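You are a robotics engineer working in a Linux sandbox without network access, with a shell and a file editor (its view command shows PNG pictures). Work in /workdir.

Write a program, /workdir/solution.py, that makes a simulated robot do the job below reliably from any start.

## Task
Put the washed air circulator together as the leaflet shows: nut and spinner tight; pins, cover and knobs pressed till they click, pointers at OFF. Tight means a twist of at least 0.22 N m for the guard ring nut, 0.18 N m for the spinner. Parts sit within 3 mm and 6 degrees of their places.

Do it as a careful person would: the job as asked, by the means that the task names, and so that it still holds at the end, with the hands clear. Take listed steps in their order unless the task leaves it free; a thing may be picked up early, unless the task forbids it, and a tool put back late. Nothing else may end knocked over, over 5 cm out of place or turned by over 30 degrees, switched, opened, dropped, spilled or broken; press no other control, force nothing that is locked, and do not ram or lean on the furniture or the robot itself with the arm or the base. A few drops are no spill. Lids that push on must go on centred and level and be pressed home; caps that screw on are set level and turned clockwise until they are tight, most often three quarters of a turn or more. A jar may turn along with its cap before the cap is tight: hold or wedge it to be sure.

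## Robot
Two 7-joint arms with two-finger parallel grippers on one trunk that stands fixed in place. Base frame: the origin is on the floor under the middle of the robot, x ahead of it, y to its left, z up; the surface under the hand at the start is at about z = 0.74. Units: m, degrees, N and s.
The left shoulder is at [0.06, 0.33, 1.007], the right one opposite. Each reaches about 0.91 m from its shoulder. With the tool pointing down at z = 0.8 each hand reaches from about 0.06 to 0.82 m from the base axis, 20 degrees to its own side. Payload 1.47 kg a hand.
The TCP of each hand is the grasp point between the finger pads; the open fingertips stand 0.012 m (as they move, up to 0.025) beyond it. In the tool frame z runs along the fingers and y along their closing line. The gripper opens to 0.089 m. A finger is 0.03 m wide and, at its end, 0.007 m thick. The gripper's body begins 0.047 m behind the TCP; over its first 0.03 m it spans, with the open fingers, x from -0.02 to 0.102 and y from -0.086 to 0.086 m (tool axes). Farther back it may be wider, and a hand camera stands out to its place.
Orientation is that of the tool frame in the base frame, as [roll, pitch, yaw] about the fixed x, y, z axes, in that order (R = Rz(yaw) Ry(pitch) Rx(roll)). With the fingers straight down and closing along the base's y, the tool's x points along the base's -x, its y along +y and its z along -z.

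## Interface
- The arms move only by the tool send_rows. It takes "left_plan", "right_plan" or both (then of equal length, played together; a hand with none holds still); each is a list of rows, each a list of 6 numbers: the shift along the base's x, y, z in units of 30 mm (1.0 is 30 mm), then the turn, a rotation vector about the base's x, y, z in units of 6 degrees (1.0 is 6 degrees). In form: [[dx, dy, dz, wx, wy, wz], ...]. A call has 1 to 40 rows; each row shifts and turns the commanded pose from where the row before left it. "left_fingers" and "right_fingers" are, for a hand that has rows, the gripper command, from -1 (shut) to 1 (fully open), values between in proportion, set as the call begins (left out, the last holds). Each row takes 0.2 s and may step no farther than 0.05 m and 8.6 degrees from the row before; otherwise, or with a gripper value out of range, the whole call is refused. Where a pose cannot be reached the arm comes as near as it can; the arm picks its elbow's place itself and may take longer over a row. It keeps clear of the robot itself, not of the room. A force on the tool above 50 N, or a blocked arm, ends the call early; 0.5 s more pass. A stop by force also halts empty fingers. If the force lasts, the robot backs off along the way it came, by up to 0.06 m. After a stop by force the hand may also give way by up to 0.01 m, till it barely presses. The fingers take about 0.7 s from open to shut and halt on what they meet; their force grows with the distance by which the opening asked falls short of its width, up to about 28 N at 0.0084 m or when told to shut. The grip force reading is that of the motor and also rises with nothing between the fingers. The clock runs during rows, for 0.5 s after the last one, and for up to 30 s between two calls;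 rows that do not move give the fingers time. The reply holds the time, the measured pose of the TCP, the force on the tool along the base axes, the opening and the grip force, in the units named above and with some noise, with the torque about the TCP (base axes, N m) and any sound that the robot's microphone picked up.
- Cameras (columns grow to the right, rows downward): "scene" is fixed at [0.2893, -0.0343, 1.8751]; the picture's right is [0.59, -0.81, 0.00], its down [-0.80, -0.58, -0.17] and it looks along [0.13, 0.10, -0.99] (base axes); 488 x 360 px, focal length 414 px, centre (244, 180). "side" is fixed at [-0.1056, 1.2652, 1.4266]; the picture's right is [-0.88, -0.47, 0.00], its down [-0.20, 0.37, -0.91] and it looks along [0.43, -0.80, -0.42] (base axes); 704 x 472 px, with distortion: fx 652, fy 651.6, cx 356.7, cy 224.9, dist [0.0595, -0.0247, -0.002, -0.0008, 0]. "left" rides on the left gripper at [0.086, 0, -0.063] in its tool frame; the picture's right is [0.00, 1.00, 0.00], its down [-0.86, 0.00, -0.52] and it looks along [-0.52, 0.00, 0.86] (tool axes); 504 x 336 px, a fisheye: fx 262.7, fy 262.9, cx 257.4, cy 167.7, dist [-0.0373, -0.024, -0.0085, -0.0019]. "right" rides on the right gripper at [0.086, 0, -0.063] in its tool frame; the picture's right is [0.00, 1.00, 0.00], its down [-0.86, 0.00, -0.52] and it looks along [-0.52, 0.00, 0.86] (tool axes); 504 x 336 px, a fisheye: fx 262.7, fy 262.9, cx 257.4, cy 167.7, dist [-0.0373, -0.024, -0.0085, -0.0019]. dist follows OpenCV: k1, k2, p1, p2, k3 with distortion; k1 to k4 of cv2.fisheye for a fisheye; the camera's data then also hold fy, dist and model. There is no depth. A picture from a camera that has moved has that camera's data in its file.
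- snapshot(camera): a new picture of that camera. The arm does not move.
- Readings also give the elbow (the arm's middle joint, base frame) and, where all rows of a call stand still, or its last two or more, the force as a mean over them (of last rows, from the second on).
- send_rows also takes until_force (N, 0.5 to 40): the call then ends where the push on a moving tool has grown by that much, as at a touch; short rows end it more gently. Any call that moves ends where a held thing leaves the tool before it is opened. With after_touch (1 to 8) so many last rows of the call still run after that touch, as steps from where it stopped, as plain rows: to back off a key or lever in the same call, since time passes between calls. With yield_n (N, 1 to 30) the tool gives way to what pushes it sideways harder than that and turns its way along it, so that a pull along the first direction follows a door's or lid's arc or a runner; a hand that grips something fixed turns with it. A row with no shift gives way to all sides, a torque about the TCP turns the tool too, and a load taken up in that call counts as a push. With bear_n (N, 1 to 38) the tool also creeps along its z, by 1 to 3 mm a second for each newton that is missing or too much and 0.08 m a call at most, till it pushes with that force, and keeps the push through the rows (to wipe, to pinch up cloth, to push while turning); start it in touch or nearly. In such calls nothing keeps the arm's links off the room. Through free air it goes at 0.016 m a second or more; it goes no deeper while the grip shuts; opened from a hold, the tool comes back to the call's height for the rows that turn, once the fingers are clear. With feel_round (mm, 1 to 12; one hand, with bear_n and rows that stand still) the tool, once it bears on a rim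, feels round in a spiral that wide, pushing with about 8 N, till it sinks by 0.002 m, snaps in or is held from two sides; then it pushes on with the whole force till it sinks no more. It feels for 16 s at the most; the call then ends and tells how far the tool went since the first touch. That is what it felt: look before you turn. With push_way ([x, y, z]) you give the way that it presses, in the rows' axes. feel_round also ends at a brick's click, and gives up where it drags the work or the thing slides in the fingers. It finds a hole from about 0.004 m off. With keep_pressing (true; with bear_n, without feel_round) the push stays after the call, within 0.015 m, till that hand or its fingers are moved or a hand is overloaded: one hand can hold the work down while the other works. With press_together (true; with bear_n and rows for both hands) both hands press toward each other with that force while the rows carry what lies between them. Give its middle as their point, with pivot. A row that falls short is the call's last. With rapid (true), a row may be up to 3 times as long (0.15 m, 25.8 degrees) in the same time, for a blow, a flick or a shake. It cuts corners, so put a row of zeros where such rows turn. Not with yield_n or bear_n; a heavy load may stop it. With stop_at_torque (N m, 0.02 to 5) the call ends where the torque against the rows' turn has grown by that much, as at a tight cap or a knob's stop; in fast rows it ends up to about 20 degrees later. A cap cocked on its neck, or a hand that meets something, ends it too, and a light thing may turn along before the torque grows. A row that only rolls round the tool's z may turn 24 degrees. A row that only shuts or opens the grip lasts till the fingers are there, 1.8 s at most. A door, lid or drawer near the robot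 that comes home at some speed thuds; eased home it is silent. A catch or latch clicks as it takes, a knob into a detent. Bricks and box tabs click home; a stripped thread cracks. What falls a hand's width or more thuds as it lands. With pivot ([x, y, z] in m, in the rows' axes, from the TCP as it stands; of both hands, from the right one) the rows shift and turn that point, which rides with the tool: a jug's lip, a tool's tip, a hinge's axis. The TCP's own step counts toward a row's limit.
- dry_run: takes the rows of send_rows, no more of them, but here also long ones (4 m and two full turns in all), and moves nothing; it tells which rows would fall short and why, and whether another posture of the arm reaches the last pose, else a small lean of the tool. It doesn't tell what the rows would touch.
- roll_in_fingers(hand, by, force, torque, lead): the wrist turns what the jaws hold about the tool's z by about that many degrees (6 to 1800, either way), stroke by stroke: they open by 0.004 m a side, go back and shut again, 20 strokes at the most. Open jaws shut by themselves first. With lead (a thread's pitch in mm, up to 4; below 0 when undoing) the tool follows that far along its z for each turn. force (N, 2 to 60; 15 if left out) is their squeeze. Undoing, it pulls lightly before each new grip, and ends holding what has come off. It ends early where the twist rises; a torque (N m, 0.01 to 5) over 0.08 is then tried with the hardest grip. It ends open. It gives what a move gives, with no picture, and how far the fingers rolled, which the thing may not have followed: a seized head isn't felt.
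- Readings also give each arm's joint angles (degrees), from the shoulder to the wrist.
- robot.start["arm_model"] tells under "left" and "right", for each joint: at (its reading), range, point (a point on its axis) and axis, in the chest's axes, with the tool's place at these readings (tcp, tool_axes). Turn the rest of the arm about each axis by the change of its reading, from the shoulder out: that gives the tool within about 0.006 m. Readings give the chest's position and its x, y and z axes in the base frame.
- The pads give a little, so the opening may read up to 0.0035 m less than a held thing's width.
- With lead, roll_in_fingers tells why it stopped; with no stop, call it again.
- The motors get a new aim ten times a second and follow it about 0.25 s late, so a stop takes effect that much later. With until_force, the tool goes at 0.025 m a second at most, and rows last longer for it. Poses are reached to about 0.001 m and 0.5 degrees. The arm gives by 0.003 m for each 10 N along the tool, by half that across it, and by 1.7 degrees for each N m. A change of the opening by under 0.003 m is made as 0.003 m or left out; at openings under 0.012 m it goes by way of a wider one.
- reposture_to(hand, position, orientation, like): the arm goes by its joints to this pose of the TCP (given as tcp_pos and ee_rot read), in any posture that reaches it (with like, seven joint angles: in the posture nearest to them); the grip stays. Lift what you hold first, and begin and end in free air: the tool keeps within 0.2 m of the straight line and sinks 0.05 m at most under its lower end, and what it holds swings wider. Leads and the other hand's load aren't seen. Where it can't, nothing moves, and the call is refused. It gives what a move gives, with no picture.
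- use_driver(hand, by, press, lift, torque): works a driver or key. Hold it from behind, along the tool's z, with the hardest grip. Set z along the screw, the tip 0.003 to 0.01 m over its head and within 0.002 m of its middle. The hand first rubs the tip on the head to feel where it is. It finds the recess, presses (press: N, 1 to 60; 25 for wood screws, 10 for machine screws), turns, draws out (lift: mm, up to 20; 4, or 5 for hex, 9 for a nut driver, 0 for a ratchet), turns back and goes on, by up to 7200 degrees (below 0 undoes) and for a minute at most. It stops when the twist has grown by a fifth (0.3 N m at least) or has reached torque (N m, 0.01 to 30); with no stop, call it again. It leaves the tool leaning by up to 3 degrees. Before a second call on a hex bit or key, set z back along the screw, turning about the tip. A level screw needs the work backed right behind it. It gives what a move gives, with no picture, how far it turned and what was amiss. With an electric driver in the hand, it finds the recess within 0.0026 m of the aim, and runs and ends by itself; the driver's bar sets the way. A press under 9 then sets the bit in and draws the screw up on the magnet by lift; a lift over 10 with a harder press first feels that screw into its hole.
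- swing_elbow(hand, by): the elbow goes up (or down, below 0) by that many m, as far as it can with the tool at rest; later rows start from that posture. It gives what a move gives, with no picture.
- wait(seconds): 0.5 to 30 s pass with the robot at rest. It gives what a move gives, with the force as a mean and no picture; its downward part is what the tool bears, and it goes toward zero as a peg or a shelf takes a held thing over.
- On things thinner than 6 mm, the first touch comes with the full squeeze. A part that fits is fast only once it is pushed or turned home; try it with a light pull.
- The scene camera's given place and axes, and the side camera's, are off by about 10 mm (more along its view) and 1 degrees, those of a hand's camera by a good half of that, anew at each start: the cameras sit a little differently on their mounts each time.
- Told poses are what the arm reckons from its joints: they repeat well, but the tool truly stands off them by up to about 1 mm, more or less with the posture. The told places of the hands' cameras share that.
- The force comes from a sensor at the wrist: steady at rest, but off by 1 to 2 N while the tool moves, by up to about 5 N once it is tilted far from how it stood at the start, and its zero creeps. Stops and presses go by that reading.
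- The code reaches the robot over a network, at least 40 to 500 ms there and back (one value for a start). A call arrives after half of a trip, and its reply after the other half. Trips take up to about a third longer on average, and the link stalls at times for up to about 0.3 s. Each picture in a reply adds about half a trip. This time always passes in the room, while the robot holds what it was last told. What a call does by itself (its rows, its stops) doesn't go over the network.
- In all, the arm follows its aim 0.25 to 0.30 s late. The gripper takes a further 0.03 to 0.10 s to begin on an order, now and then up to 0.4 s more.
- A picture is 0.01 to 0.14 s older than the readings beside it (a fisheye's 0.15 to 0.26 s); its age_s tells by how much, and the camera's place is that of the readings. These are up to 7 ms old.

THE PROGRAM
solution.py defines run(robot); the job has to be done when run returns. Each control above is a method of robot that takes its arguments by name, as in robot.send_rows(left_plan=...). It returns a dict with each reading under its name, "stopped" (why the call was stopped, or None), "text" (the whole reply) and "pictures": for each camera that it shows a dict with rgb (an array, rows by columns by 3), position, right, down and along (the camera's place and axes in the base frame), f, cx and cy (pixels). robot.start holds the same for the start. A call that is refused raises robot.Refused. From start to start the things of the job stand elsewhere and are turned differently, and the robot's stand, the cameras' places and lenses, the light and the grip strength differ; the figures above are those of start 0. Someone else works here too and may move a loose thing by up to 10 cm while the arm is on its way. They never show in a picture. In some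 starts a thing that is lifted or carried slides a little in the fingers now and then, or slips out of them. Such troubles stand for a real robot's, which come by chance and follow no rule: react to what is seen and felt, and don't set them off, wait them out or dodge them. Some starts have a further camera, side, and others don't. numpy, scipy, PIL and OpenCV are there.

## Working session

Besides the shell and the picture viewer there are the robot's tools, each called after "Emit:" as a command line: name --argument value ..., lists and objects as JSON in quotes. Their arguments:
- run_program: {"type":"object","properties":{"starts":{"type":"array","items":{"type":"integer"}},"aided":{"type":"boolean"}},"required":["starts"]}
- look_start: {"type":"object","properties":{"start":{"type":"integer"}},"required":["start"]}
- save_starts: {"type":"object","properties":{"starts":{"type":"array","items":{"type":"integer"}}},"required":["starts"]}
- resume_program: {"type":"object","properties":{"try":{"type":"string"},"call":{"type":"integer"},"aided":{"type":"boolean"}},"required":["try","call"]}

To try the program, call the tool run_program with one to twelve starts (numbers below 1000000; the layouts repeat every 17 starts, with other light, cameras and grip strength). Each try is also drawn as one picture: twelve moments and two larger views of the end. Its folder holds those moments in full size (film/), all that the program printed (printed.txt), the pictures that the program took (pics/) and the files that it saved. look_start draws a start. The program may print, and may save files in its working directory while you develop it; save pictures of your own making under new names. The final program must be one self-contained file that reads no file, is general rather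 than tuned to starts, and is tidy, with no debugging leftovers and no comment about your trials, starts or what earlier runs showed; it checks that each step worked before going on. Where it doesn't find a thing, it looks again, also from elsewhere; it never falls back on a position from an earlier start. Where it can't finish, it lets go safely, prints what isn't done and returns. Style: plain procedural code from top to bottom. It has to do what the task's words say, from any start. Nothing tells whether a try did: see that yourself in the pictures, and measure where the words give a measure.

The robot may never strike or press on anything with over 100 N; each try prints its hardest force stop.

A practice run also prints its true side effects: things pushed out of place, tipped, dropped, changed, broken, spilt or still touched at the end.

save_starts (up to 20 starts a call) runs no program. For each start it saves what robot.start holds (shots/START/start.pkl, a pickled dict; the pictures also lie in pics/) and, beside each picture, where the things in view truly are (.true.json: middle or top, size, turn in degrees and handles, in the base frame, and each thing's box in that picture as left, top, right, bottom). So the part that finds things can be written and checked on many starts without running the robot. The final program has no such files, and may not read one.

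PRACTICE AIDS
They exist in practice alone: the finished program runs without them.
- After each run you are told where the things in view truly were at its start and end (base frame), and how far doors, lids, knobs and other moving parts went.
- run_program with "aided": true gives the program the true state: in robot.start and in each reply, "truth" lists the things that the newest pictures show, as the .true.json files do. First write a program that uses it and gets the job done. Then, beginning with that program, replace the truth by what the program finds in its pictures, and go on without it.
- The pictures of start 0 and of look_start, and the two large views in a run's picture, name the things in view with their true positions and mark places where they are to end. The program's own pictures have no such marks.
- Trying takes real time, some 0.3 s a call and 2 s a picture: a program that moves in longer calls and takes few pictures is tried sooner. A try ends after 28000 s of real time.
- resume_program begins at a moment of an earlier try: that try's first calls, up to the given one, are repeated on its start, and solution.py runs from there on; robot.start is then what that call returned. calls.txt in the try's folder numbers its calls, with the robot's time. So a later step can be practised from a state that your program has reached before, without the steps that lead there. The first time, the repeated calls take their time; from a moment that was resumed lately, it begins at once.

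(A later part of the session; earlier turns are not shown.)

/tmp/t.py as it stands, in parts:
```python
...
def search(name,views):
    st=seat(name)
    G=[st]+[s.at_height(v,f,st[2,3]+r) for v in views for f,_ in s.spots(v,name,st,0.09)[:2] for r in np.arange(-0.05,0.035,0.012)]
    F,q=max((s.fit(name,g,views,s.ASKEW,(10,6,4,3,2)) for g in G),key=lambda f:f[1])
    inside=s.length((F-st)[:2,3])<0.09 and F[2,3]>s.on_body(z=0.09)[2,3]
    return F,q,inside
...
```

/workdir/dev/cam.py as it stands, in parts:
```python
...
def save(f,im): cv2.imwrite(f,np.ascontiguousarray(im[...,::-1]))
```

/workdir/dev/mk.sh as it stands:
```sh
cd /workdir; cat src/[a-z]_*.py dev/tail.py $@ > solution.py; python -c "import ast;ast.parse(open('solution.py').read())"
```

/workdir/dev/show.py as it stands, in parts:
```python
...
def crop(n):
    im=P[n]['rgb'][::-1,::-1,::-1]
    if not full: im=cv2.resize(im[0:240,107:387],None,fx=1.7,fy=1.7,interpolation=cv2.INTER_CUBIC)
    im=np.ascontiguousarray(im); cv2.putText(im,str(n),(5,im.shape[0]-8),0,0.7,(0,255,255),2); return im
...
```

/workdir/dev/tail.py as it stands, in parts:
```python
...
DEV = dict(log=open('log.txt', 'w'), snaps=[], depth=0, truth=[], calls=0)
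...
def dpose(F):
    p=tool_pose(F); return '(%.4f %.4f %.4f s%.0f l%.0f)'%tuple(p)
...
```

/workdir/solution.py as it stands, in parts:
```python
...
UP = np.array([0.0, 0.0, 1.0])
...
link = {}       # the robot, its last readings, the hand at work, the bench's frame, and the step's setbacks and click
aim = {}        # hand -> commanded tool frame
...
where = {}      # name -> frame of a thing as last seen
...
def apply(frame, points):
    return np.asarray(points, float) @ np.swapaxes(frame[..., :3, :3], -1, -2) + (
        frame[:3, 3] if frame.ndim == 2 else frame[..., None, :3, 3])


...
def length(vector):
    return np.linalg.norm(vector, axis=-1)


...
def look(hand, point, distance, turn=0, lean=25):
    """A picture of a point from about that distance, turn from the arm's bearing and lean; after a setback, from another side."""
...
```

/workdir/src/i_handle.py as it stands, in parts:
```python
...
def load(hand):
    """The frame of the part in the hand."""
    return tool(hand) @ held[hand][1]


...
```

View /tmp/sheet507.png

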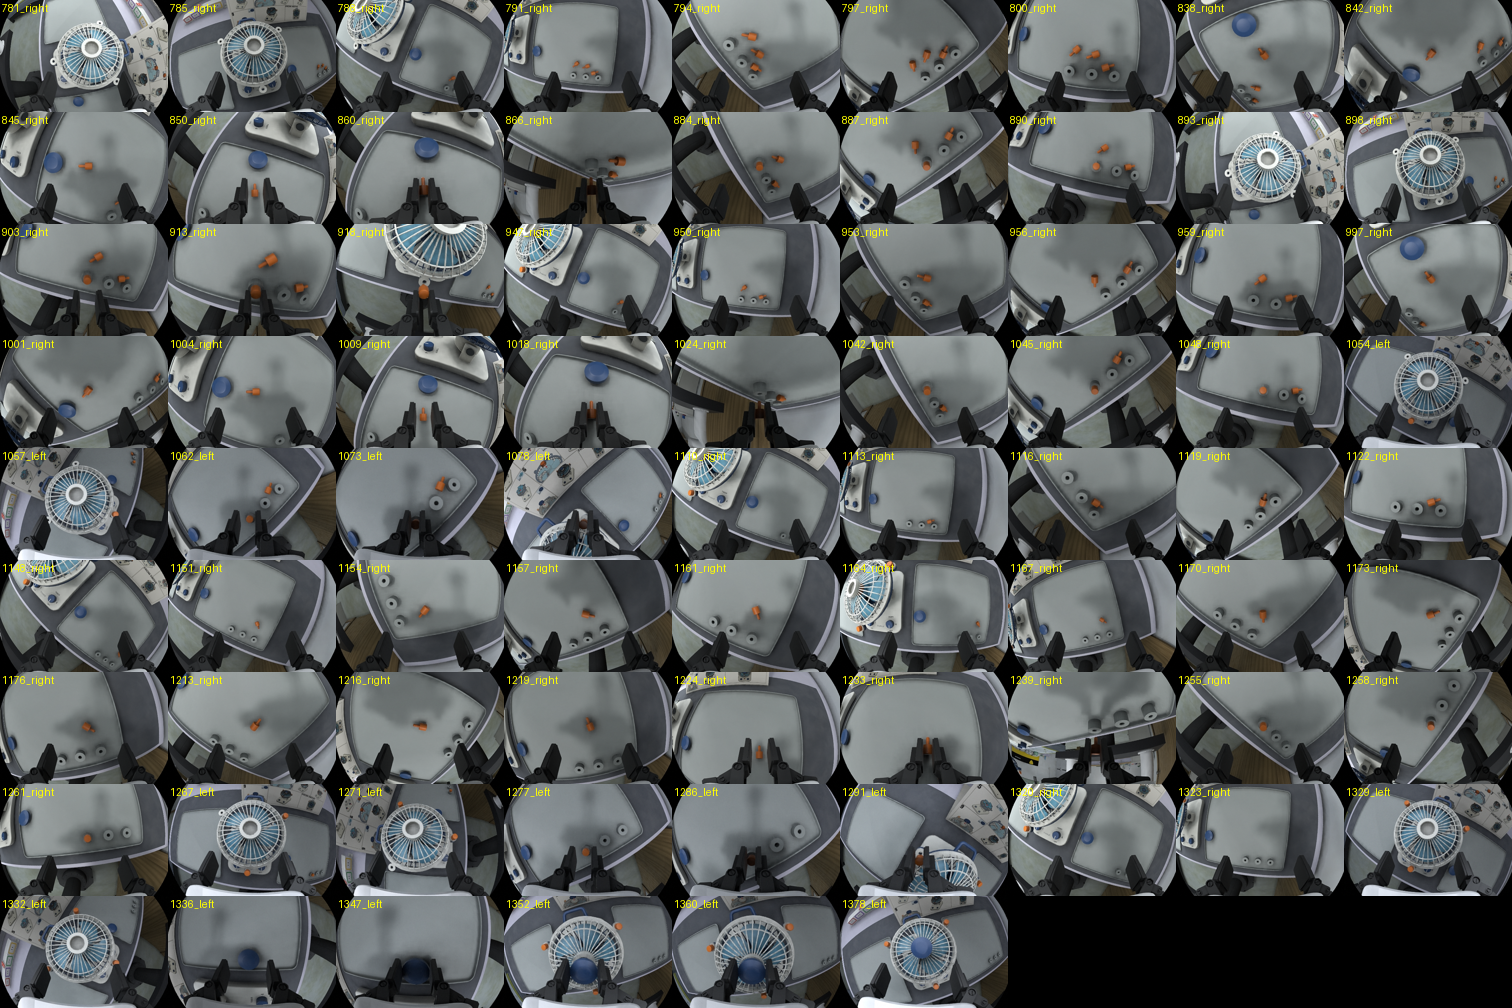

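Emit:
run_program --starts '[512,513,514,515,516,618,621,624,627,631,647,650]' --aided false

```text
start 512: the program ran to its end; ended at 1962 s after 1203 calls; force stops 0; side effects: none; picture: runs/060_start512/film.png
truly, at the start (base frame, m): fan body middle [0.595, 0.09, 0.82], turned -90.0 degrees; rear guard middle [0.627, 0.437, 0.764], turned -90.0 degrees; fan impeller middle [0.519, 0.291, 0.757], turned -90.0 degrees; front guard middle [0.633, -0.253, 0.771], turned -90.0 degrees; guard ring nut middle [0.695, -0.08, 0.751], turned -90.0 degrees; spinner middle [0.437, 0.033, 0.749], turned -177.0 degrees; centre cover middle [0.548, -0.08, 0.753], turned -90.0 degrees; locking pin middle [0.456, -0.199, 0.751], turned 177.0 degrees; locking pin middle [0.478, -0.288, 0.751], turned -33.0 degrees; locking pin middle [0.511, -0.32, 0.751], turned -107.0 degrees; control knob middle [0.477, -0.058, 0.752], turned 134.0 degrees; control knob middle [0.462, -0.149, 0.752], turned 11.0 degrees; guard tray middle [0.59, -0.195, 0.75], turned -90.0 degrees
truly, at the end (base frame, m): fan body middle [0.593, 0.094, 0.82], turned -91.0 degrees; rear guard middle [0.623, 0.093, 0.86], turned -91.0 degrees; fan impeller middle [0.618, 0.096, 0.877], turned 5.0 degrees; front guard middle [0.609, 0.093, 0.903], turned -91.0 degrees; guard ring nut middle [0.618, 0.093, 0.85], turned -111.0 degrees; spinner middle [0.618, 0.093, 0.899], turned 146.0 degrees; centre cover middle [0.618, 0.093, 0.932], turned -121.0 degrees; locking pin middle [0.669, 0.177, 0.886], turned 146.0 degrees; locking pin middle [0.666, 0.007, 0.885], turned 2.0 degrees; locking pin middle [0.521, 0.095, 0.887], turned -46.0 degrees; control knob middle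 [0.513, 0.05, 0.775], turned -91.0 degrees; control knob middle [0.514, 0.14, 0.775], turned -90.0 degrees; blade tray middle [0.59, 0.375, 0.746], turned -90.0 degrees
truly, parts that move: socket bar switch turns from -6 (shut) to 6 (open) degrees: -6 at the start, -6 to -6 on the way, -6 at the end
The air circulator is put together.

start 513: the program ran to its end; ended at 1685 s after 1150 calls; force stops 0; side effects: none; picture: runs/060_start513/film.png
truly, at the start (base frame, m): fan body middle [0.692, 0.145, 0.82], turned -90.0 degrees; rear guard middle [0.727, 0.487, 0.764], turned -90.0 degrees; fan impeller middle [0.619, 0.341, 0.757], turned -90.0 degrees; front guard middle [0.729, -0.198, 0.771], turned -90.0 degrees; guard ring nut middle [0.792, -0.025, 0.751], turned -90.0 degrees; spinner middle [0.707, -0.054, 0.753], turned 100.0 degrees; centre cover middle [0.652, -0.066, 0.753], turned 173.0 degrees; locking pin middle [0.544, -0.159, 0.751], turned 75.0 degrees; locking pin middle [0.566, -0.205, 0.76], turned -90.0 degrees; locking pin middle [0.546, -0.285, 0.751], turned 92.0 degrees; control knob middle [0.611, 0.002, 0.752], turned -59.0 degrees; control knob middle [0.549, -0.106, 0.752], turned -122.0 degrees; guard tray middle [0.686, -0.14, 0.75], turned -90.0 degrees
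truly, at the end (base frame, m): fan body middle [0.692, 0.145, 0.82], turned -91.0 degrees; rear guard middle [0.721, 0.145, 0.86], turned -91.0 degrees; fan impeller middle [0.72, 0.144, 0.877], turned -106.0 degrees; front guard middle [0.707, 0.145, 0.903], turned -91.0 degrees; guard ring nut middle [0.717, 0.145, 0.85], turned -94.0 degrees; spinner middle [0.717, 0.145, 0.899], turned 109.0 degrees; centre cover middle [0.716, 0.145, 0.932], turned -173.0 degrees; locking pin middle [0.767, 0.229, 0.886], turned 50.0 degrees; locking pin middle [0.619, 0.146, 0.886], turned -61.0 degrees; locking pin middle [0.765, 0.059, 0.885], turned -5.0 degrees; control knob middle [0.613, 0.191, 0.775], turned -90.0 degrees; control knob middle [0.612, 0.101, 0.775], turned -93.0 degrees; blade tray middle [0.69, 0.425, 0.746], turned -90.0 degrees
truly, parts that move: socket bar switch turns from -6 (shut) to 6 (open) degrees: -6 at the start, -6 to -6 on the way, -6 at the end
The air circulator is put together.

start 514: the program ran to its end; ended at 1809 s after 1190 calls; force stops 0; side effects: none; picture: runs/060_start514/film.png
truly, at the start (base frame, m): fan body middle [0.595, 0.09, 0.82], turned -90.0 degrees; rear guard middle [0.627, 0.437, 0.764], turned -90.0 degrees; fan impeller middle [0.519, 0.291, 0.757], turned -90.0 degrees; front guard middle [0.633, -0.253, 0.771], turned -90.0 degrees; guard ring nut middle [0.695, -0.08, 0.751], turned -90.0 degrees; spinner middle [0.536, -0.113, 0.753], turned -105.0 degrees; centre cover middle [0.54, -0.047, 0.754], turned -122.0 degrees; locking pin middle [0.504, -0.191, 0.751], turned -34.0 degrees; locking pin middle [0.498, -0.245, 0.751], turned -47.0 degrees; locking pin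 middle [0.526, -0.366, 0.752], turned -103.0 degrees; control knob middle [0.455, -0.05, 0.752], turned 57.0 degrees; control knob middle [0.453, -0.132, 0.752], turned -99.0 degrees; guard tray middle [0.59, -0.195, 0.75], turned -90.0 degrees
truly, at the end (base frame, m): fan body middle [0.594, 0.09, 0.82], turned -90.0 degrees; rear guard middle [0.624, 0.09, 0.86], turned -90.0 degrees; fan impeller middle [0.619, 0.093, 0.877], turned 14.0 degrees; front guard middle [0.61, 0.09, 0.903], turned -90.0 degrees; guard ring nut middle [0.619, 0.09, 0.85], turned -109.0 degrees; spinner middle [0.619, 0.09, 0.899], turned -171.0 degrees; centre cover middle [0.619, 0.09, 0.932], turned -63.0 degrees; locking pin middle [0.669, 0.005, 0.886], turned 20.0 degrees; locking pin middle [0.522, 0.09, 0.885], turned -8.0 degrees; locking pin middle [0.669, 0.175, 0.885], turned 95.0 degrees; control knob middle [0.515, 0.136, 0.775], turned -90.0 degrees; control knob middle [0.514, 0.046, 0.775], turned -89.0 degrees; blade tray middle [0.59, 0.375, 0.746], turned -90.0 degrees
truly, parts that move: socket bar switch turns from -6 (shut) to 6 (open) degrees: -6 at the start, -6 to -6 on the way, -6 at the end
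The air circulator is put together.

start 515: the program ran to its end; ended at 1775 s after 1249 calls; force stops 0; side effects: none; picture: runs/060_start515/film.png
truly, at the start (base frame, m): fan body middle [0.645, 0.14, 0.82], turned -90.0 degrees; rear guard middle [0.677, 0.487, 0.764], turned -90.0 degrees; fan impeller middle [0.569, 0.341, 0.757], turned -90.0 degrees; front guard middle [0.683, -0.203, 0.771], turned -90.0 degrees; guard ring nut middle [0.745, -0.03, 0.751], turned -90.0 degrees; spinner middle [0.67, -0.03, 0.753], turned -90.0 degrees; centre cover middle [0.586, -0.007, 0.753], turned -89.0 degrees; locking pin middle [0.558, -0.159, 0.751], turned 116.0 degrees; locking pin middle [0.523, -0.238, 0.751], turned 130.0 degrees; locking pin middle [0.554, -0.293, 0.751], turned 15.0 degrees; control knob middle [0.527, -0.03, 0.752], turned -90.0 degrees; control knob middle [0.548, -0.115, 0.752], turned 25.0 degrees; guard tray middle [0.64, -0.145, 0.75], turned -90.0 degrees; blade tray middle [0.64, 0.425, 0.746], turned -90.0 degrees
truly, at the end (base frame, m): fan body middle [0.645, 0.14, 0.82], turned -91.0 degrees; rear guard middle [0.674, 0.14, 0.86], turned -91.0 degrees; fan impeller middle [0.673, 0.14, 0.877], turned -91.0 degrees; front guard middle [0.661, 0.141, 0.903], turned -91.0 degrees; guard ring nut middle [0.67, 0.14, 0.85], turned -77.0 degrees; spinner middle [0.67, 0.14, 0.899], turned -110.0 degrees; centre cover middle [0.67, 0.141, 0.932], turned -18.0 degrees; locking pin middle [0.572, 0.142, 0.885], turned 34.0 degrees; locking pin middle [0.721, 0.224, 0.885], turned 85.0 degrees; locking pin middle [0.718, 0.055, 0.885], turned -25.0 degrees; control knob middle [0.564, 0.096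, 0.775], turned -91.0 degrees; control knob middle [0.565, 0.186, 0.775], turned -90.0 degrees; blade tray middle [0.64, 0.425, 0.746], turned -90.0 degrees
truly, parts that move: socket bar switch turns from -6 (shut) to 6 (open) degrees: -6 at the start, -6 to -6 on the way, -6 at the end
Setback: the pin is not where it was
The air circulator is put together.

start 516: the program ran to its end; ended at 1860 s after 1257 calls; force stops 0; side effects: none; picture: runs/060_start516/film.png
truly, at the start (base frame, m): fan body middle [0.635, 0.153, 0.82], turned -91.0 degrees; rear guard middle [0.677, 0.487, 0.764], turned -90.0 degrees; fan impeller middle [0.569, 0.341, 0.757], turned -90.0 degrees; front guard middle [0.669, -0.19, 0.771], turned -91.0 degrees; guard ring nut middle [0.733, -0.018, 0.751], turned -91.0 degrees; spinner middle [0.674, -0.005, 0.753], turned -18.0 degrees; centre cover middle [0.59, -0.039, 0.753], turned 37.0 degrees; locking pin middle [0.539, -0.133, 0.751], turned 144.0 degrees; locking pin middle [0.547, -0.202, 0.751], turned 105.0 degrees; locking pin middle [0.531, -0.331, 0.747], turned -6.0 degrees; control knob middle [0.514, 0.0, 0.752], turned -108.0 degrees; control knob middle [0.514, -0.081, 0.752], turned -91.0 degrees; guard tray middle [0.627, -0.132, 0.75], turned -91.0 degrees
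truly, at the end (base frame, m): fan body middle [0.634, 0.153, 0.82], turned -91.0 degrees; rear guard middle [0.663, 0.152, 0.86], turned -91.0 degrees; fan impeller middle [0.662, 0.151, 0.877], turned -134.0 degrees; front guard middle [0.65, 0.152, 0.903], turned -91.0 degrees; guard ring nut middle [0.659, 0.153, 0.85], turned -80.0 degrees; spinner middle [0.659, 0.153, 0.899], turned 21.0 degrees; centre cover middle [0.659, 0.152, 0.932], turned 40.0 degrees; locking pin middle [0.709, 0.236, 0.885], turned 91.0 degrees; locking pin middle [0.561, 0.154, 0.885], turned 102.0 degrees; locking pin middle [0.706, 0.067, 0.886], turned 52.0 degrees; control knob middle [0.555, 0.199, 0.775], turned -90.0 degrees; control knob middle [0.554, 0.11, 0.775], turned -92.0 degrees; blade tray middle [0.64, 0.425, 0.746], turned -90.0 degrees
truly, parts that move: socket bar switch turns from -6 (shut) to 6 (open) degrees: -6 at the start, -6 to -6 on the way, -6 at the end
The air circulator is put together.

start 618: the program ran to its end; ended at 1817 s after 1195 calls; force stops 0; side effects: none; picture: runs/060_start618/film.png
truly, at the start (base frame, m): fan body middle [0.635, 0.153, 0.82], turned -91.0 degrees; rear guard middle [0.677, 0.487, 0.764], turned -90.0 degrees; fan impeller middle [0.569, 0.341, 0.757], turned -90.0 degrees; front guard middle [0.669, -0.19, 0.771], turned -91.0 degrees; guard ring nut middle [0.733, -0.018, 0.751], turned -91.0 degrees; spinner middle [0.674, -0.005, 0.753], turned -18.0 degrees; centre cover middle [0.59, -0.039, 0.753], turned 37.0 degrees; locking pin middle [0.539, -0.133, 0.751], turned 144.0 degrees; locking pin middle [0.547, -0.202, 0.751], turned 105.0 degrees; locking pin middle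 [0.531, -0.331, 0.747], turned -6.0 degrees; control knob middle [0.514, 0.0, 0.752], turned -108.0 degrees; control knob middle [0.514, -0.081, 0.752], turned -91.0 degrees; guard tray middle [0.627, -0.132, 0.75], turned -91.0 degrees
truly, at the end (base frame, m): fan body middle [0.634, 0.153, 0.82], turned -91.0 degrees; rear guard middle [0.663, 0.152, 0.86], turned -91.0 degrees; fan impeller middle [0.662, 0.152, 0.877], turned -90.0 degrees; front guard middle [0.65, 0.153, 0.903], turned -91.0 degrees; guard ring nut middle [0.659, 0.153, 0.85], turned -80.0 degrees; spinner middle [0.659, 0.153, 0.899], turned 21.0 degrees; centre cover middle [0.659, 0.152, 0.932], turned 51.0 degrees; locking pin middle [0.71, 0.236, 0.886], turned 140.0 degrees; locking pin middle [0.706, 0.066, 0.886], turned 123.0 degrees; locking pin middle [0.561, 0.154, 0.886], turned 94.0 degrees; control knob middle [0.554, 0.109, 0.775], turned -91.0 degrees; control knob middle [0.555, 0.199, 0.775], turned -90.0 degrees; blade tray middle [0.64, 0.425, 0.746], turned -90.0 degrees
truly, parts that move: socket bar switch turns from -6 (shut) to 6 (open) degrees: -6 at the start, -6 to -6 on the way, -6 at the end
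The air circulator is put together.

start 621: the program ran to its end; ended at 2114 s after 1230 calls; force stops 0; side effects: none; picture: runs/060_start621/film.png
truly, at the start (base frame, m): fan body middle [0.695, 0.09, 0.82], turned -90.0 degrees; rear guard middle [0.727, 0.437, 0.764], turned -90.0 degrees; fan impeller middle [0.619, 0.291, 0.757], turned -90.0 degrees; front guard middle [0.733, -0.253, 0.771], turned -90.0 degrees; guard ring nut middle [0.795, -0.08, 0.751], turned -90.0 degrees; spinner middle [0.72, -0.08, 0.753], turned -90.0 degrees; centre cover middle [0.652, -0.116, 0.753], turned -135.0 degrees; locking pin middle [0.57, -0.215, 0.76], turned -90.0 degrees; locking pin middle [0.552, -0.247, 0.751], turned 42.0 degrees; locking pin middle [0.528, -0.361, 0.747], turned -139.0 degrees; control knob middle [0.577, -0.08, 0.752], turned -90.0 degrees; control knob middle [0.577, -0.145, 0.752], turned -90.0 degrees
truly, at the end (base frame, m): fan body middle [0.696, 0.09, 0.82], turned -90.0 degrees; rear guard middle [0.725, 0.09, 0.86], turned -91.0 degrees; fan impeller middle [0.724, 0.09, 0.877], turned -105.0 degrees; front guard middle [0.711, 0.09, 0.903], turned -91.0 degrees; guard ring nut middle [0.721, 0.09, 0.85], turned -110.0 degrees; spinner middle [0.721, 0.09, 0.899], turned -80.0 degrees; centre cover middle [0.72, 0.09, 0.932], turned -120.0 degrees; locking pin middle [0.622, 0.091, 0.886], turned -90.0 degrees; locking pin middle [0.77, 0.174, 0.886], turned 90.0 degrees; locking pin middle [0.769, 0.004, 0.885], turned -93.0 degrees; control knob middle [0.615, 0.135, 0.775], turned -91.0 degrees; control knob middle [0.616, 0.045, 0.775], turned -90.0 degrees; blade tray middle [0.69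, 0.375, 0.746], turned -90.0 degrees
truly, parts that move: socket bar switch turns from -6 (shut) to 6 (open) degrees: -6 at the start, -6 to -6 on the way, -6 at the end
The air circulator is put together.

start 624: the program ran to its end; ended at 1655 s after 1125 calls; force stops 0; side effects: none; picture: runs/060_start624/film.png
truly, at the start (base frame, m): fan body middle [0.645, 0.09, 0.82], turned -90.0 degrees; rear guard middle [0.677, 0.437, 0.764], turned -90.0 degrees; fan impeller middle [0.569, 0.291, 0.757], turned -90.0 degrees; front guard middle [0.683, -0.253, 0.771], turned -90.0 degrees; guard ring nut middle [0.745, -0.08, 0.751], turned -90.0 degrees; spinner middle [0.67, -0.08, 0.753], turned -90.0 degrees; centre cover middle [0.598, -0.08, 0.753], turned -90.0 degrees; locking pin middle [0.52, -0.215, 0.76], turned -90.0 degrees; locking pin middle [0.5, -0.255, 0.751], turned 77.0 degrees; locking pin middle [0.516, -0.374, 0.747], turned 165.0 degrees; control knob middle [0.527, -0.08, 0.752], turned -90.0 degrees; control knob middle [0.527, -0.145, 0.752], turned -90.0 degrees; guard tray middle [0.64, -0.195, 0.75], turned -90.0 degrees
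truly, at the end (base frame, m): fan body middle [0.645, 0.09, 0.82], turned -90.0 degrees; rear guard middle [0.673, 0.089, 0.86], turned -90.0 degrees; fan impeller middle [0.673, 0.089, 0.877], turned -105.0 degrees; front guard middle [0.66, 0.09, 0.903], turned -90.0 degrees; guard ring nut middle [0.67, 0.09, 0.85], turned -94.0 degrees; spinner middle [0.67, 0.09, 0.899], turned -94.0 degrees; centre cover middle [0.669, 0.09, 0.932], turned -72.0 degrees; locking pin middle [0.571, 0.09, 0.886], turned -45.0 degrees; locking pin middle [0.718, 0.174, 0.886], turned 121.0 degrees; locking pin middle [0.718, 0.004, 0.885], turned 26.0 degrees; control knob middle [0.565, 0.045, 0.775], turned -90.0 degrees; control knob middle [0.565, 0.135, 0.775], turned -85.0 degrees; blade tray middle [0.64, 0.375, 0.746], turned -90.0 degrees
truly, parts that move: socket bar switch turns from -6 (shut) to 6 (open) degrees: -6 at the start, -6 to -6 on the way, -6 at the end
The air circulator is put together.

start 627: the program ran to its end; ended at 1695 s after 1156 calls; force stops 0; side effects: none; picture: runs/060_start627/film.png
truly, at the start (base frame, m): fan body middle [0.645, 0.09, 0.82], turned -90.0 degrees; rear guard middle [0.677, 0.437, 0.764], turned -90.0 degrees; fan impeller middle [0.569, 0.291, 0.757], turned -90.0 degrees; front guard middle [0.683, -0.253, 0.771], turned -90.0 degrees; guard ring nut middle [0.745, -0.08, 0.751], turned -90.0 degrees; spinner middle [0.682, -0.103, 0.753], turned -122.0 degrees; centre cover middle [0.598, -0.08, 0.753], turned -90.0 degrees; locking pin middle [0.52, -0.215, 0.76], turned -90.0 degrees; locking pin middle [0.491, -0.266, 0.754], turned -3.0 degrees; locking pin middle [0.501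, -0.31, 0.751], turned 76.0 degrees; control knob middle [0.546, -0.086, 0.752], turned 6.0 degrees; control knob middle [0.55, -0.144, 0.752], turned 149.0 degrees; guard tray middle [0.64, -0.195, 0.75], turned -90.0 degrees
truly, at the end (base frame, m): fan body middle [0.644, 0.089, 0.82], turned -90.0 degrees; rear guard middle [0.674, 0.09, 0.86], turned -90.0 degrees; fan impeller middle [0.672, 0.088, 0.877], turned -106.0 degrees; front guard middle [0.66, 0.09, 0.903], turned -90.0 degrees; guard ring nut middle [0.669, 0.089, 0.85], turned -108.0 degrees; spinner middle [0.669, 0.089, 0.899], turned -112.0 degrees; centre cover middle [0.669, 0.09, 0.932], turned -75.0 degrees; locking pin middle [0.572, 0.09, 0.886], turned -45.0 degrees; locking pin middle [0.719, 0.005, 0.885], turned -6.0 degrees; locking pin middle [0.718, 0.175, 0.886], turned 60.0 degrees; control knob middle [0.565, 0.135, 0.775], turned -89.0 degrees; control knob middle [0.564, 0.045, 0.775], turned -90.0 degrees; blade tray middle [0.64, 0.375, 0.746], turned -90.0 degrees
truly, parts that move: socket bar switch turns from -6 (shut) to 6 (open) degrees: -6 at the start, -6 to -6 on the way, -6 at the end
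The air circulator is put together.

start 631: the program ran to its end; ended at 1955 s after 1140 calls; force stops 0; side effects: none; picture: runs/060_start631/film.png
truly, at the start (base frame, m): fan body middle [0.595, 0.09, 0.82], turned -90.0 degrees; rear guard middle [0.627, 0.437, 0.764], turned -90.0 degrees; fan impeller middle [0.519, 0.291, 0.757], turned -90.0 degrees; front guard middle [0.633, -0.253, 0.771], turned -90.0 degrees; guard ring nut middle [0.695, -0.08, 0.751], turned -90.0 degrees; spinner middle [0.437, 0.033, 0.749], turned -177.0 degrees; centre cover middle [0.548, -0.08, 0.753], turned -90.0 degrees; locking pin middle [0.456, -0.199, 0.751], turned 177.0 degrees; locking pin middle [0.478, -0.288, 0.751], turned -33.0 degrees; locking pin middle [0.511, -0.32, 0.751], turned -107.0 degrees; control knob middle [0.477, -0.058, 0.752], turned 134.0 degrees; control knob middle [0.462, -0.149, 0.752], turned 11.0 degrees; guard tray middle [0.59, -0.195, 0.75], turned -90.0 degrees; blade tray middle [0.59, 0.375, 0.746], turned -90.0 degrees
truly, at the end (base frame, m): fan body middle [0.594, 0.091, 0.82], turned -92.0 degrees; rear guard middle [0.623, 0.09, 0.86], turned -92.0 degrees; fan impeller middle [0.618, 0.093, 0.877], turned 9.0 degrees; front guard middle [0.609, 0.091, 0.903], turned -92.0 degrees; spinner middle [0.619, 0.09, 0.899], turned 147.0 degrees; centre cover middle [0.618, 0.091, 0.932], turned -84.0 degrees; locking pin middle [0.67, 0.174, 0.886], turned 141.0 degrees; locking pin middle [0.665, 0.004, 0.886], turned 30.0 degrees; locking pin middle [0.521, 0.093, 0.886], turned -29.0 degrees; control knob middle [0.515, 0.138, 0.775], turned -91.0 degrees; control knob middle [0.512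, 0.048, 0.775], turned -91.0 degrees; blade tray middle [0.59, 0.375, 0.746], turned -90.0 degrees
truly, parts that move: socket bar switch turns from -6 (shut) to 6 (open) degrees: -6 at the start, -6 to -6 on the way, -6 at the end
The air circulator is put together.

start 647: the program ran to its end; ended at 1662 s after 1146 calls; force stops 0; side effects: none; picture: runs/060_start647/film.png
truly, at the start (base frame, m): fan body middle [0.595, 0.09, 0.82], turned -90.0 degrees; rear guard middle [0.612, 0.436, 0.764], turned -90.0 degrees; fan impeller middle [0.505, 0.29, 0.757], turned -90.0 degrees; front guard middle [0.633, -0.253, 0.771], turned -90.0 degrees; guard ring nut middle [0.695, -0.08, 0.751], turned -90.0 degrees; spinner middle [0.607, -0.1, 0.753], turned 174.0 degrees; centre cover middle [0.538, -0.058, 0.753], turned -173.0 degrees; locking pin middle [0.47, -0.215, 0.76], turned -90.0 degrees; locking pin middle [0.451, -0.287, 0.751], turned -30.0 degrees; locking pin middle [0.501, -0.327, 0.751], turned -71.0 degrees; control knob middle [0.438, 0.007, 0.748], turned -78.0 degrees; control knob middle [0.477, -0.145, 0.752], turned -90.0 degrees; guard tray middle [0.59, -0.195, 0.75], turned -90.0 degrees
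truly, at the end (base frame, m): fan body middle [0.593, 0.091, 0.82], turned -93.0 degrees; rear guard middle [0.621, 0.088, 0.86], turned -93.0 degrees; fan impeller middle [0.616, 0.092, 0.877], turned 12.0 degrees; front guard middle [0.608, 0.089, 0.903], turned -93.0 degrees; spinner middle [0.618, 0.089, 0.899], turned -162.0 degrees; centre cover middle [0.617, 0.089, 0.932], turned -177.0 degrees; locking pin middle [0.519, 0.094, 0.885], turned -108.0 degrees; locking pin middle [0.671, 0.171, 0.886], turned 54.0 degrees; locking pin middle [0.661, 0.001, 0.886], turned 36.0 degrees; control knob middle [0.51, 0.05, 0.775], turned -93.0 degrees; control knob middle [0.515, 0.14, 0.775], turned -92.0 degrees; blade tray middle [0.575, 0.374, 0.746], turned -90.0 degrees
truly, parts that move: socket bar switch turns from -6 (shut) to 6 (open) degrees: -6 at the start, -6 to -6 on the way, -6 at the end
The air circulator is put together.

start 650: the program ran to its end; ended at 1871 s after 1254 calls; force stops 0; side effects: none; picture: runs/060_start650/film.png
truly, at the start (base frame, m): fan body middle [0.595, 0.09, 0.82], turned -90.0 degrees; rear guard middle [0.627, 0.437, 0.764], turned -90.0 degrees; fan impeller middle [0.519, 0.291, 0.757], turned -90.0 degrees; front guard middle [0.633, -0.253, 0.771], turned -90.0 degrees; guard ring nut middle [0.695, -0.08, 0.751], turned -90.0 degrees; spinner middle [0.536, -0.113, 0.753], turned -105.0 degrees; centre cover middle [0.54, -0.047, 0.754], turned -122.0 degrees; locking pin middle [0.504, -0.191, 0.751], turned -34.0 degrees; locking pin middle [0.498, -0.245, 0.751], turned -47.0 degrees; locking pin middle [0.526, -0.366, 0.752], turned -103.0 degrees; control knob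 middle [0.455, -0.05, 0.752], turned 57.0 degrees; control knob middle [0.453, -0.132, 0.752], turned -99.0 degrees; guard tray middle [0.59, -0.195, 0.75], turned -90.0 degrees; blade tray middle [0.59, 0.375, 0.746], turned -90.0 degrees
truly, at the end (base frame, m): fan body middle [0.596, 0.09, 0.82], turned -91.0 degrees; rear guard middle [0.625, 0.089, 0.86], turned -91.0 degrees; fan impeller middle [0.62, 0.092, 0.877], turned 20.0 degrees; front guard middle [0.611, 0.089, 0.903], turned -91.0 degrees; guard ring nut middle [0.621, 0.09, 0.85], turned -109.0 degrees; spinner middle [0.621, 0.09, 0.899], turned -139.0 degrees; centre cover middle [0.62, 0.089, 0.932], turned -40.0 degrees; locking pin middle [0.669, 0.004, 0.885], turned 22.0 degrees; locking pin middle [0.523, 0.091, 0.886], turned -23.0 degrees; locking pin middle [0.671, 0.173, 0.885], turned 91.0 degrees; control knob middle [0.517, 0.136, 0.775], turned -89.0 degrees; control knob middle [0.515, 0.046, 0.775], turned -91.0 degrees; blade tray middle [0.59, 0.375, 0.746], turned -90.0 degrees
truly, parts that move: socket bar switch turns from -6 (shut) to 6 (open) degrees: -6 at the start, -6 to -6 on the way, -6 at the end
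The air circulator is put together.
```

```bash
cd /workdir; python - <<'E'
import re
s=open('/tmp/chk.py').read()
new='''D={
512:((.593,.094,-91),(.623,.093,-91),(.609,.093,-91),(.618,.093),(.618,.093),[(.669,.177),(.666,.007),(.521,.095)],[(.513,.05,-91),(.514,.14,-90)]),
513:((.692,.145,-91),(.721,.145,-91),(.707,.145,-91),(.717,.145),(.716,.145),[(.767,.229),(.619,.146),(.765,.059)],[(.613,.191,-90),(.612,.101,-93)]),
514:((.594,.09,-90),(.624,.09,-90),(.61,.09,-90),(.619,.09),(.619,.09),[(.669,.005),(.522,.09),(.669,.175)],[(.515,.136,-90),(.514,.046,-89)]),
515:((.645,.14,-91),(.674,.14,-91),(.661,.141,-91),(.67,.14),(.67,.141),[(.572,.142),(.721,.224),(.718,.055)],[(.564,.096,-91),(.565,.186,-90)]),
516:((.634,.153,-91),(.663,.152,-91),(.65,.152,-91),(.659,.153),(.659,.152),[(.709,.236),(.561,.154),(.706,.067)],[(.555,.199,-90),(.554,.11,-92)]),
618:((.634,.153,-91),(.663,.152,-91),(.65,.153,-91),(.659,.153),(.659,.152),[(.71,.236),(.706,.066),(.561,.154)],[(.554,.109,-91),(.555,.199,-90)]),
621:((.696,.09,-90),(.725,.09,-91),(.711,.09,-91),(.721,.09),(.72,.09),[(.622,.091),(.77,.174),(.769,.004)],[(.615,.135,-91),(.616,.045,-90)]),
624:((.645,.09,-90),(.673,.089,-90),(.66,.09,-90),(.67,.09),(.669,.09),[(.571,.09),(.718,.174),(.718,.004)],[(.565,.045,-90),(.565,.135,-85)]),
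627:((.644,.089,-90),(.674,.09,-90),(.66,.09,-90),(.669,.089),(.669,.09),[(.572,.09),(.719,.005),(.718,.175)],[(.565,.135,-89),(.564,.045,-90)]),
631:((.594,.091,-92),(.623,.09,-92),(.609,.091,-92),(.619,.09),(.618,.091),[(.67,.174),(.665,.004),(.521,.093)],[(.515,.138,-91),(.512,.048,-91)]),
647:((.593,.091,-93),(.621,.088,-93),(.608,.089,-93),(.618,.089),(.617,.089),[(.519,.094),(.671,.171),(.661,.001)],[(.51,.05,-93),(.515,.14,-92)]),
650:((.596,.09,-91),(.625,.089,-91),(.611,.089,-91),(.621,.09),(.62,.089),[(.669,.004),(.523,.091),(.671,.173)],[(.517,.136,-89),(.515,.046,-91)])}
L='''
exec(re.sub(r'D=\{.*?\}\nL=',lambda m:new,s,flags=re.S))
E
cd runs/060_start624; ls pics/*.png | sed 's/pics.//' | sort -n | head -50 | tr '\n' ' '; cat pics/$(ls pics | grep json | sort -n | sed -n 25p); python - <<'E'
import glob,re
from PIL import Image,ImageDraw
fs=sorted(glob.glob('pics/*.png'),key=lambda f:int(re.search(r'(\d+)_',f).group(1)))
fs=[f for f in fs if 60<=int(re.search(r'(\d+)_',f).group(1))<=260][:20]
W,H=302,202;C=5
im=Image.new('RGB',(W*C,H*((len(fs)+C-1)//C)))
for i,f in enumerate(fs):
    p=Image.open(f).convert('RGB').resize((W,H));ImageDraw.Draw(p).text((2,2),f[5:-4],fill=(255,255,0));im.paste(p,(i%C*W,i//C*H))
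im.save('/tmp/sheet624.png')
E
```

```text
512 worst offset 1.0 mm worst turn 1
513 worst offset 1.1 mm worst turn 2
514 worst offset 1.4 mm worst turn 1
515 worst offset 1.4 mm worst turn 1
516 worst offset 1.0 mm worst turn 1
618 worst offset 1.0 mm worst turn 1
621 worst offset 1.5 mm worst turn 1
624 worst offset 1.6 mm worst turn 5
627 worst offset 1.4 mm worst turn 1
631 worst offset 1.3 mm worst turn 1
647 worst offset 2.0 mm worst turn 1
650 worst offset 1.2 mm worst turn 2
000_left.png 000_right.png 000_scene.png 000_side.png 007_left.png 012_left.png 017_left.png 022_left.png 026_left.png 031_left.png 035_left.png 042_right.png 046_right.png 050_right.png 055_right.png 059_right.png 064_right.png 069_right.png 073_right.png 077_right.png 081_right.png 087_left.png 092_left.png 098_left.png 109_left.png 115_left.png 123_left.png 148_left.png 151_left.png 176_left.png 182_right.png 185_right.png 191_left.png 195_left.png 200_left.png 211_left.png 216_left.png 224_left.png 249_left.png 255_right.png 277_right.png 283_left.png 287_left.png 290_left.png 295_left.png 304_left.png 310_left.png 324_left.png 333_left.png 336_left.png {"position": [0.583, -0.1986, 0.8507], "right": [-0.7006, -0.7136, -0.0026], "down": [-0.6577, 0.6442, 0.3905], "along": [-0.2771, 0.2753, -0.9206], "f": 262.7, "cx": 257.4, "cy": 167.7, "fy": 262.9, "dist": [-0.0373, -0.024, -0.0085, -0.0019], "model": "fisheye", "age_s": 0.229}
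```

View /tmp/sheet624.png

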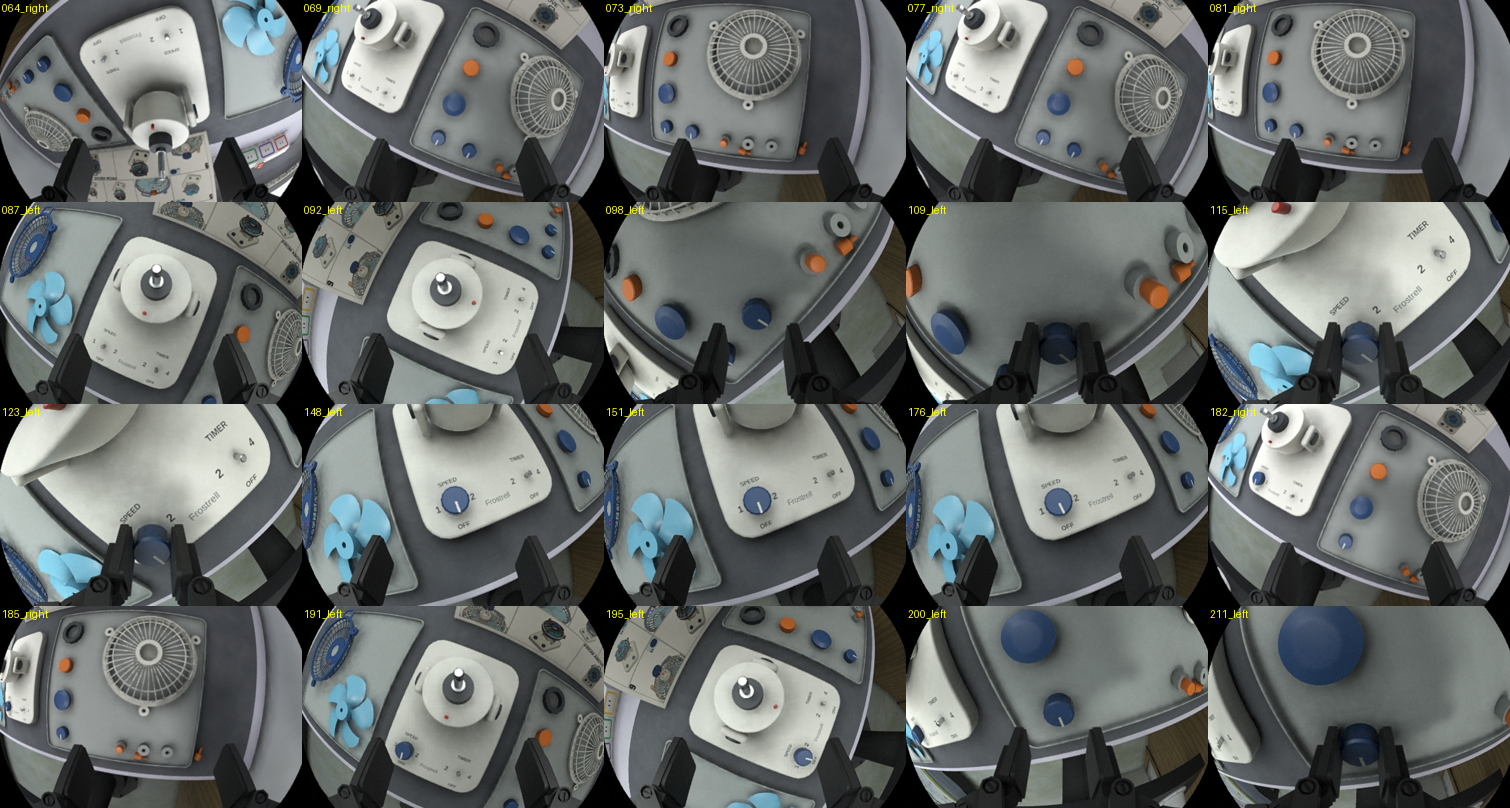

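```bash
cd /workdir/runs/060_start624; sed -n 112,180p calls.txt | awk '{printf "%s:%s:%s ",$1,$2,substr($4,1,4)}'; echo; python - <<'E'
import numpy as np,json
from PIL import Image
im=Image.new('RGB',(1440,480))
for i,n in enumerate((148,151,176)):
    p=Image.open(f'pics/{n}_left.png').convert('RGB'); a=np.asarray(p).astype(float)
    im.paste(p.crop((215,125,295,205)).resize((480,480),Image.BICUBIC),(480*i,0))
    c=a[135:190,228:283]; blue=(c[...,2]-c[...,0]>25)
    import cv2
    hull=cv2.convexHull(np.argwhere(blue)[:,::-1].astype(np.int32)); m=np.zeros(blue.shape,np.uint8); cv2.fillConvexPoly(m,hull,1); m=cv2.erode(m,np.ones((5,5)))>0
    w=np.maximum(c[...,0]-np.median(c[...,0][m])-25,0)*m
    yy,xx=np.mgrid[:55,:55]; mx,my=(w*xx).sum()/w.sum(),(w*yy).sum()/w.sum()
    C=np.cov(np.stack([xx.ravel(),yy.ravel()]),aweights=w.ravel()); e=np.linalg.eigh(C)[1][:,1]
    print(n,json.load(open(f'pics/{n}_left.json'))['position'],'pointer centre %.2f %.2f'%(mx,my),'angle %.1f'%np.degrees(np.arctan(e[0]/e[1])))
im.save('/tmp/z624.png')
E
```

```text
112:166.0:send 113:167.1:send 114:168.1:send 115:169.1:send 116:170.2:send 117:171.2:send 118:172.2:send 119:174.1:send 120:175.4:send 121:177.4:repo 122:178.6:send 123:180.1:send 124:180.2:snap 125:182.6:send 126:182.7:snap 127:184.3:send 128:186.9:repo 129:188.8:repo 130:189.8:send 131:191.3:send 132:192.4:send 133:193.4:send 134:194.4:send 135:195.5:send 136:196.5:send 137:197.5:send 138:198.6:send 139:199.6:send 140:200.6:send 141:201.7:send 142:202.7:send 143:203.7:send 144:205.6:send 145:206.7:send 146:208.9:repo 147:210.0:send 148:211.4:send 149:211.5:snap 150:215.0:repo 151:216.0:send 152:218.6:repo 153:219.7:send 154:219.8:snap 155:221.3:repo 156:222.3:send 157:222.4:snap 158:233.1:repo 159:234.2:send 160:237.7:repo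 161:239.8:send 162:239.8:snap 163:244.5:repo 164:245.5:send 165:245.6:snap 166:247.2:send 167:249.0:send 168:251.9:repo 169:254.2:send 170:254.3:snap 171:256.4:send 172:257.4:send 173:258.4:send 174:259.5:send 175:260.5:send 176:261.5:send 177:262.6:send 178:263.6:send 179:264.6:send 180:264.7:snap 
148 [0.5417, 0.1442, 0.9432] pointer centre 31.47 35.07 angle 20.7
151 [0.5521, 0.1398, 0.9443] pointer centre 31.49 36.00 angle 20.5
176 [0.5422, 0.144, 0.9438] pointer centre 31.22 37.43 angle 26.4
```

View /tmp/z624.png

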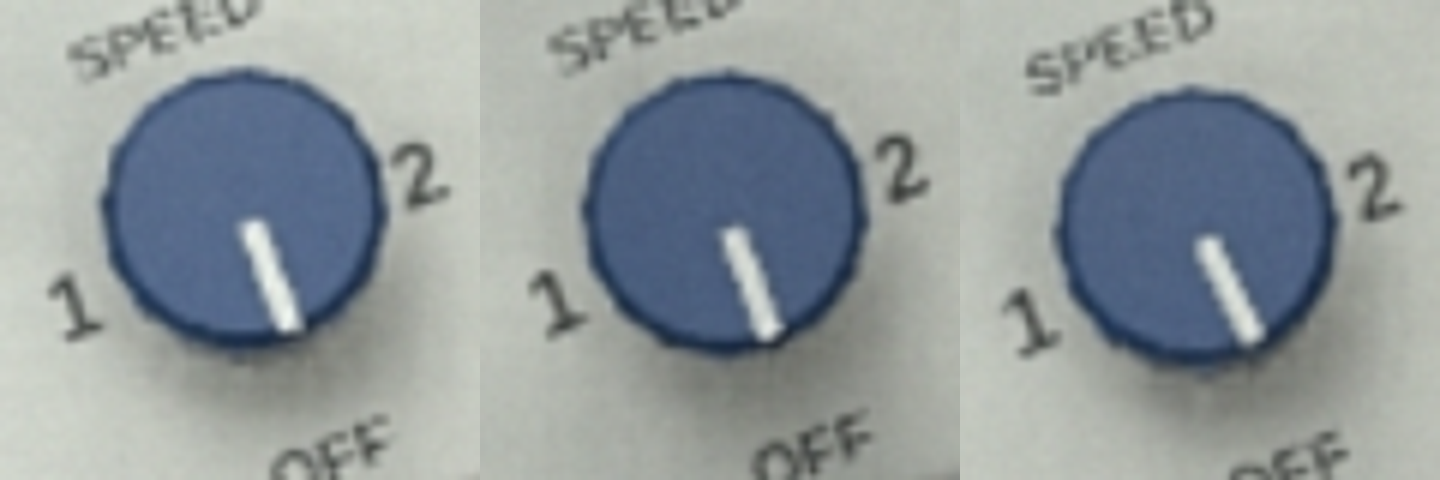

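```bash
cd /workdir; cp solution.py dev/final_24of24.py; cat > dev/knobs_only.py <<'E'

def fit_rear_guard(name):
    raise RuntimeError('stop')
dev_press=press
def press(name):
    def yaw():
        ks=[t for t in DEV['truth'] if t['name']=='control knob']; b=[t for t in DEV['truth'] if t['name']=='fan body']
        k=min(ks,key=lambda t:length(np.array(t['centre'][:2])-where[name][:2,3]))
        return k['yaw'],k['centre'],k['tilt']
    a=yaw(); dev_press(name); h=link['hand']; pose=dpose(aim[h])
    look(h, apply(where[name], 0.017 * UP), 0.16, 0, 40)
    print(name,h,pose,'before',a,'after',yaw())
E
sh dev/mk.sh dev/knobs_only.py; cat dev/last.sh
```

```text
cd /workdir; d=$(ls -d runs/*_start$1 | tail -1); grep -v " \. " $d/log.txt | grep -v "fit front guard\|fit rim\|fit tray\|fit body\|> let_go\|> regard\|> locate\|> bring\|> install\|! bring\|! install\|! fit_\|! find\|! survey\|! pick\|! take" | cut -c1-150 | head -${2:-30}
```

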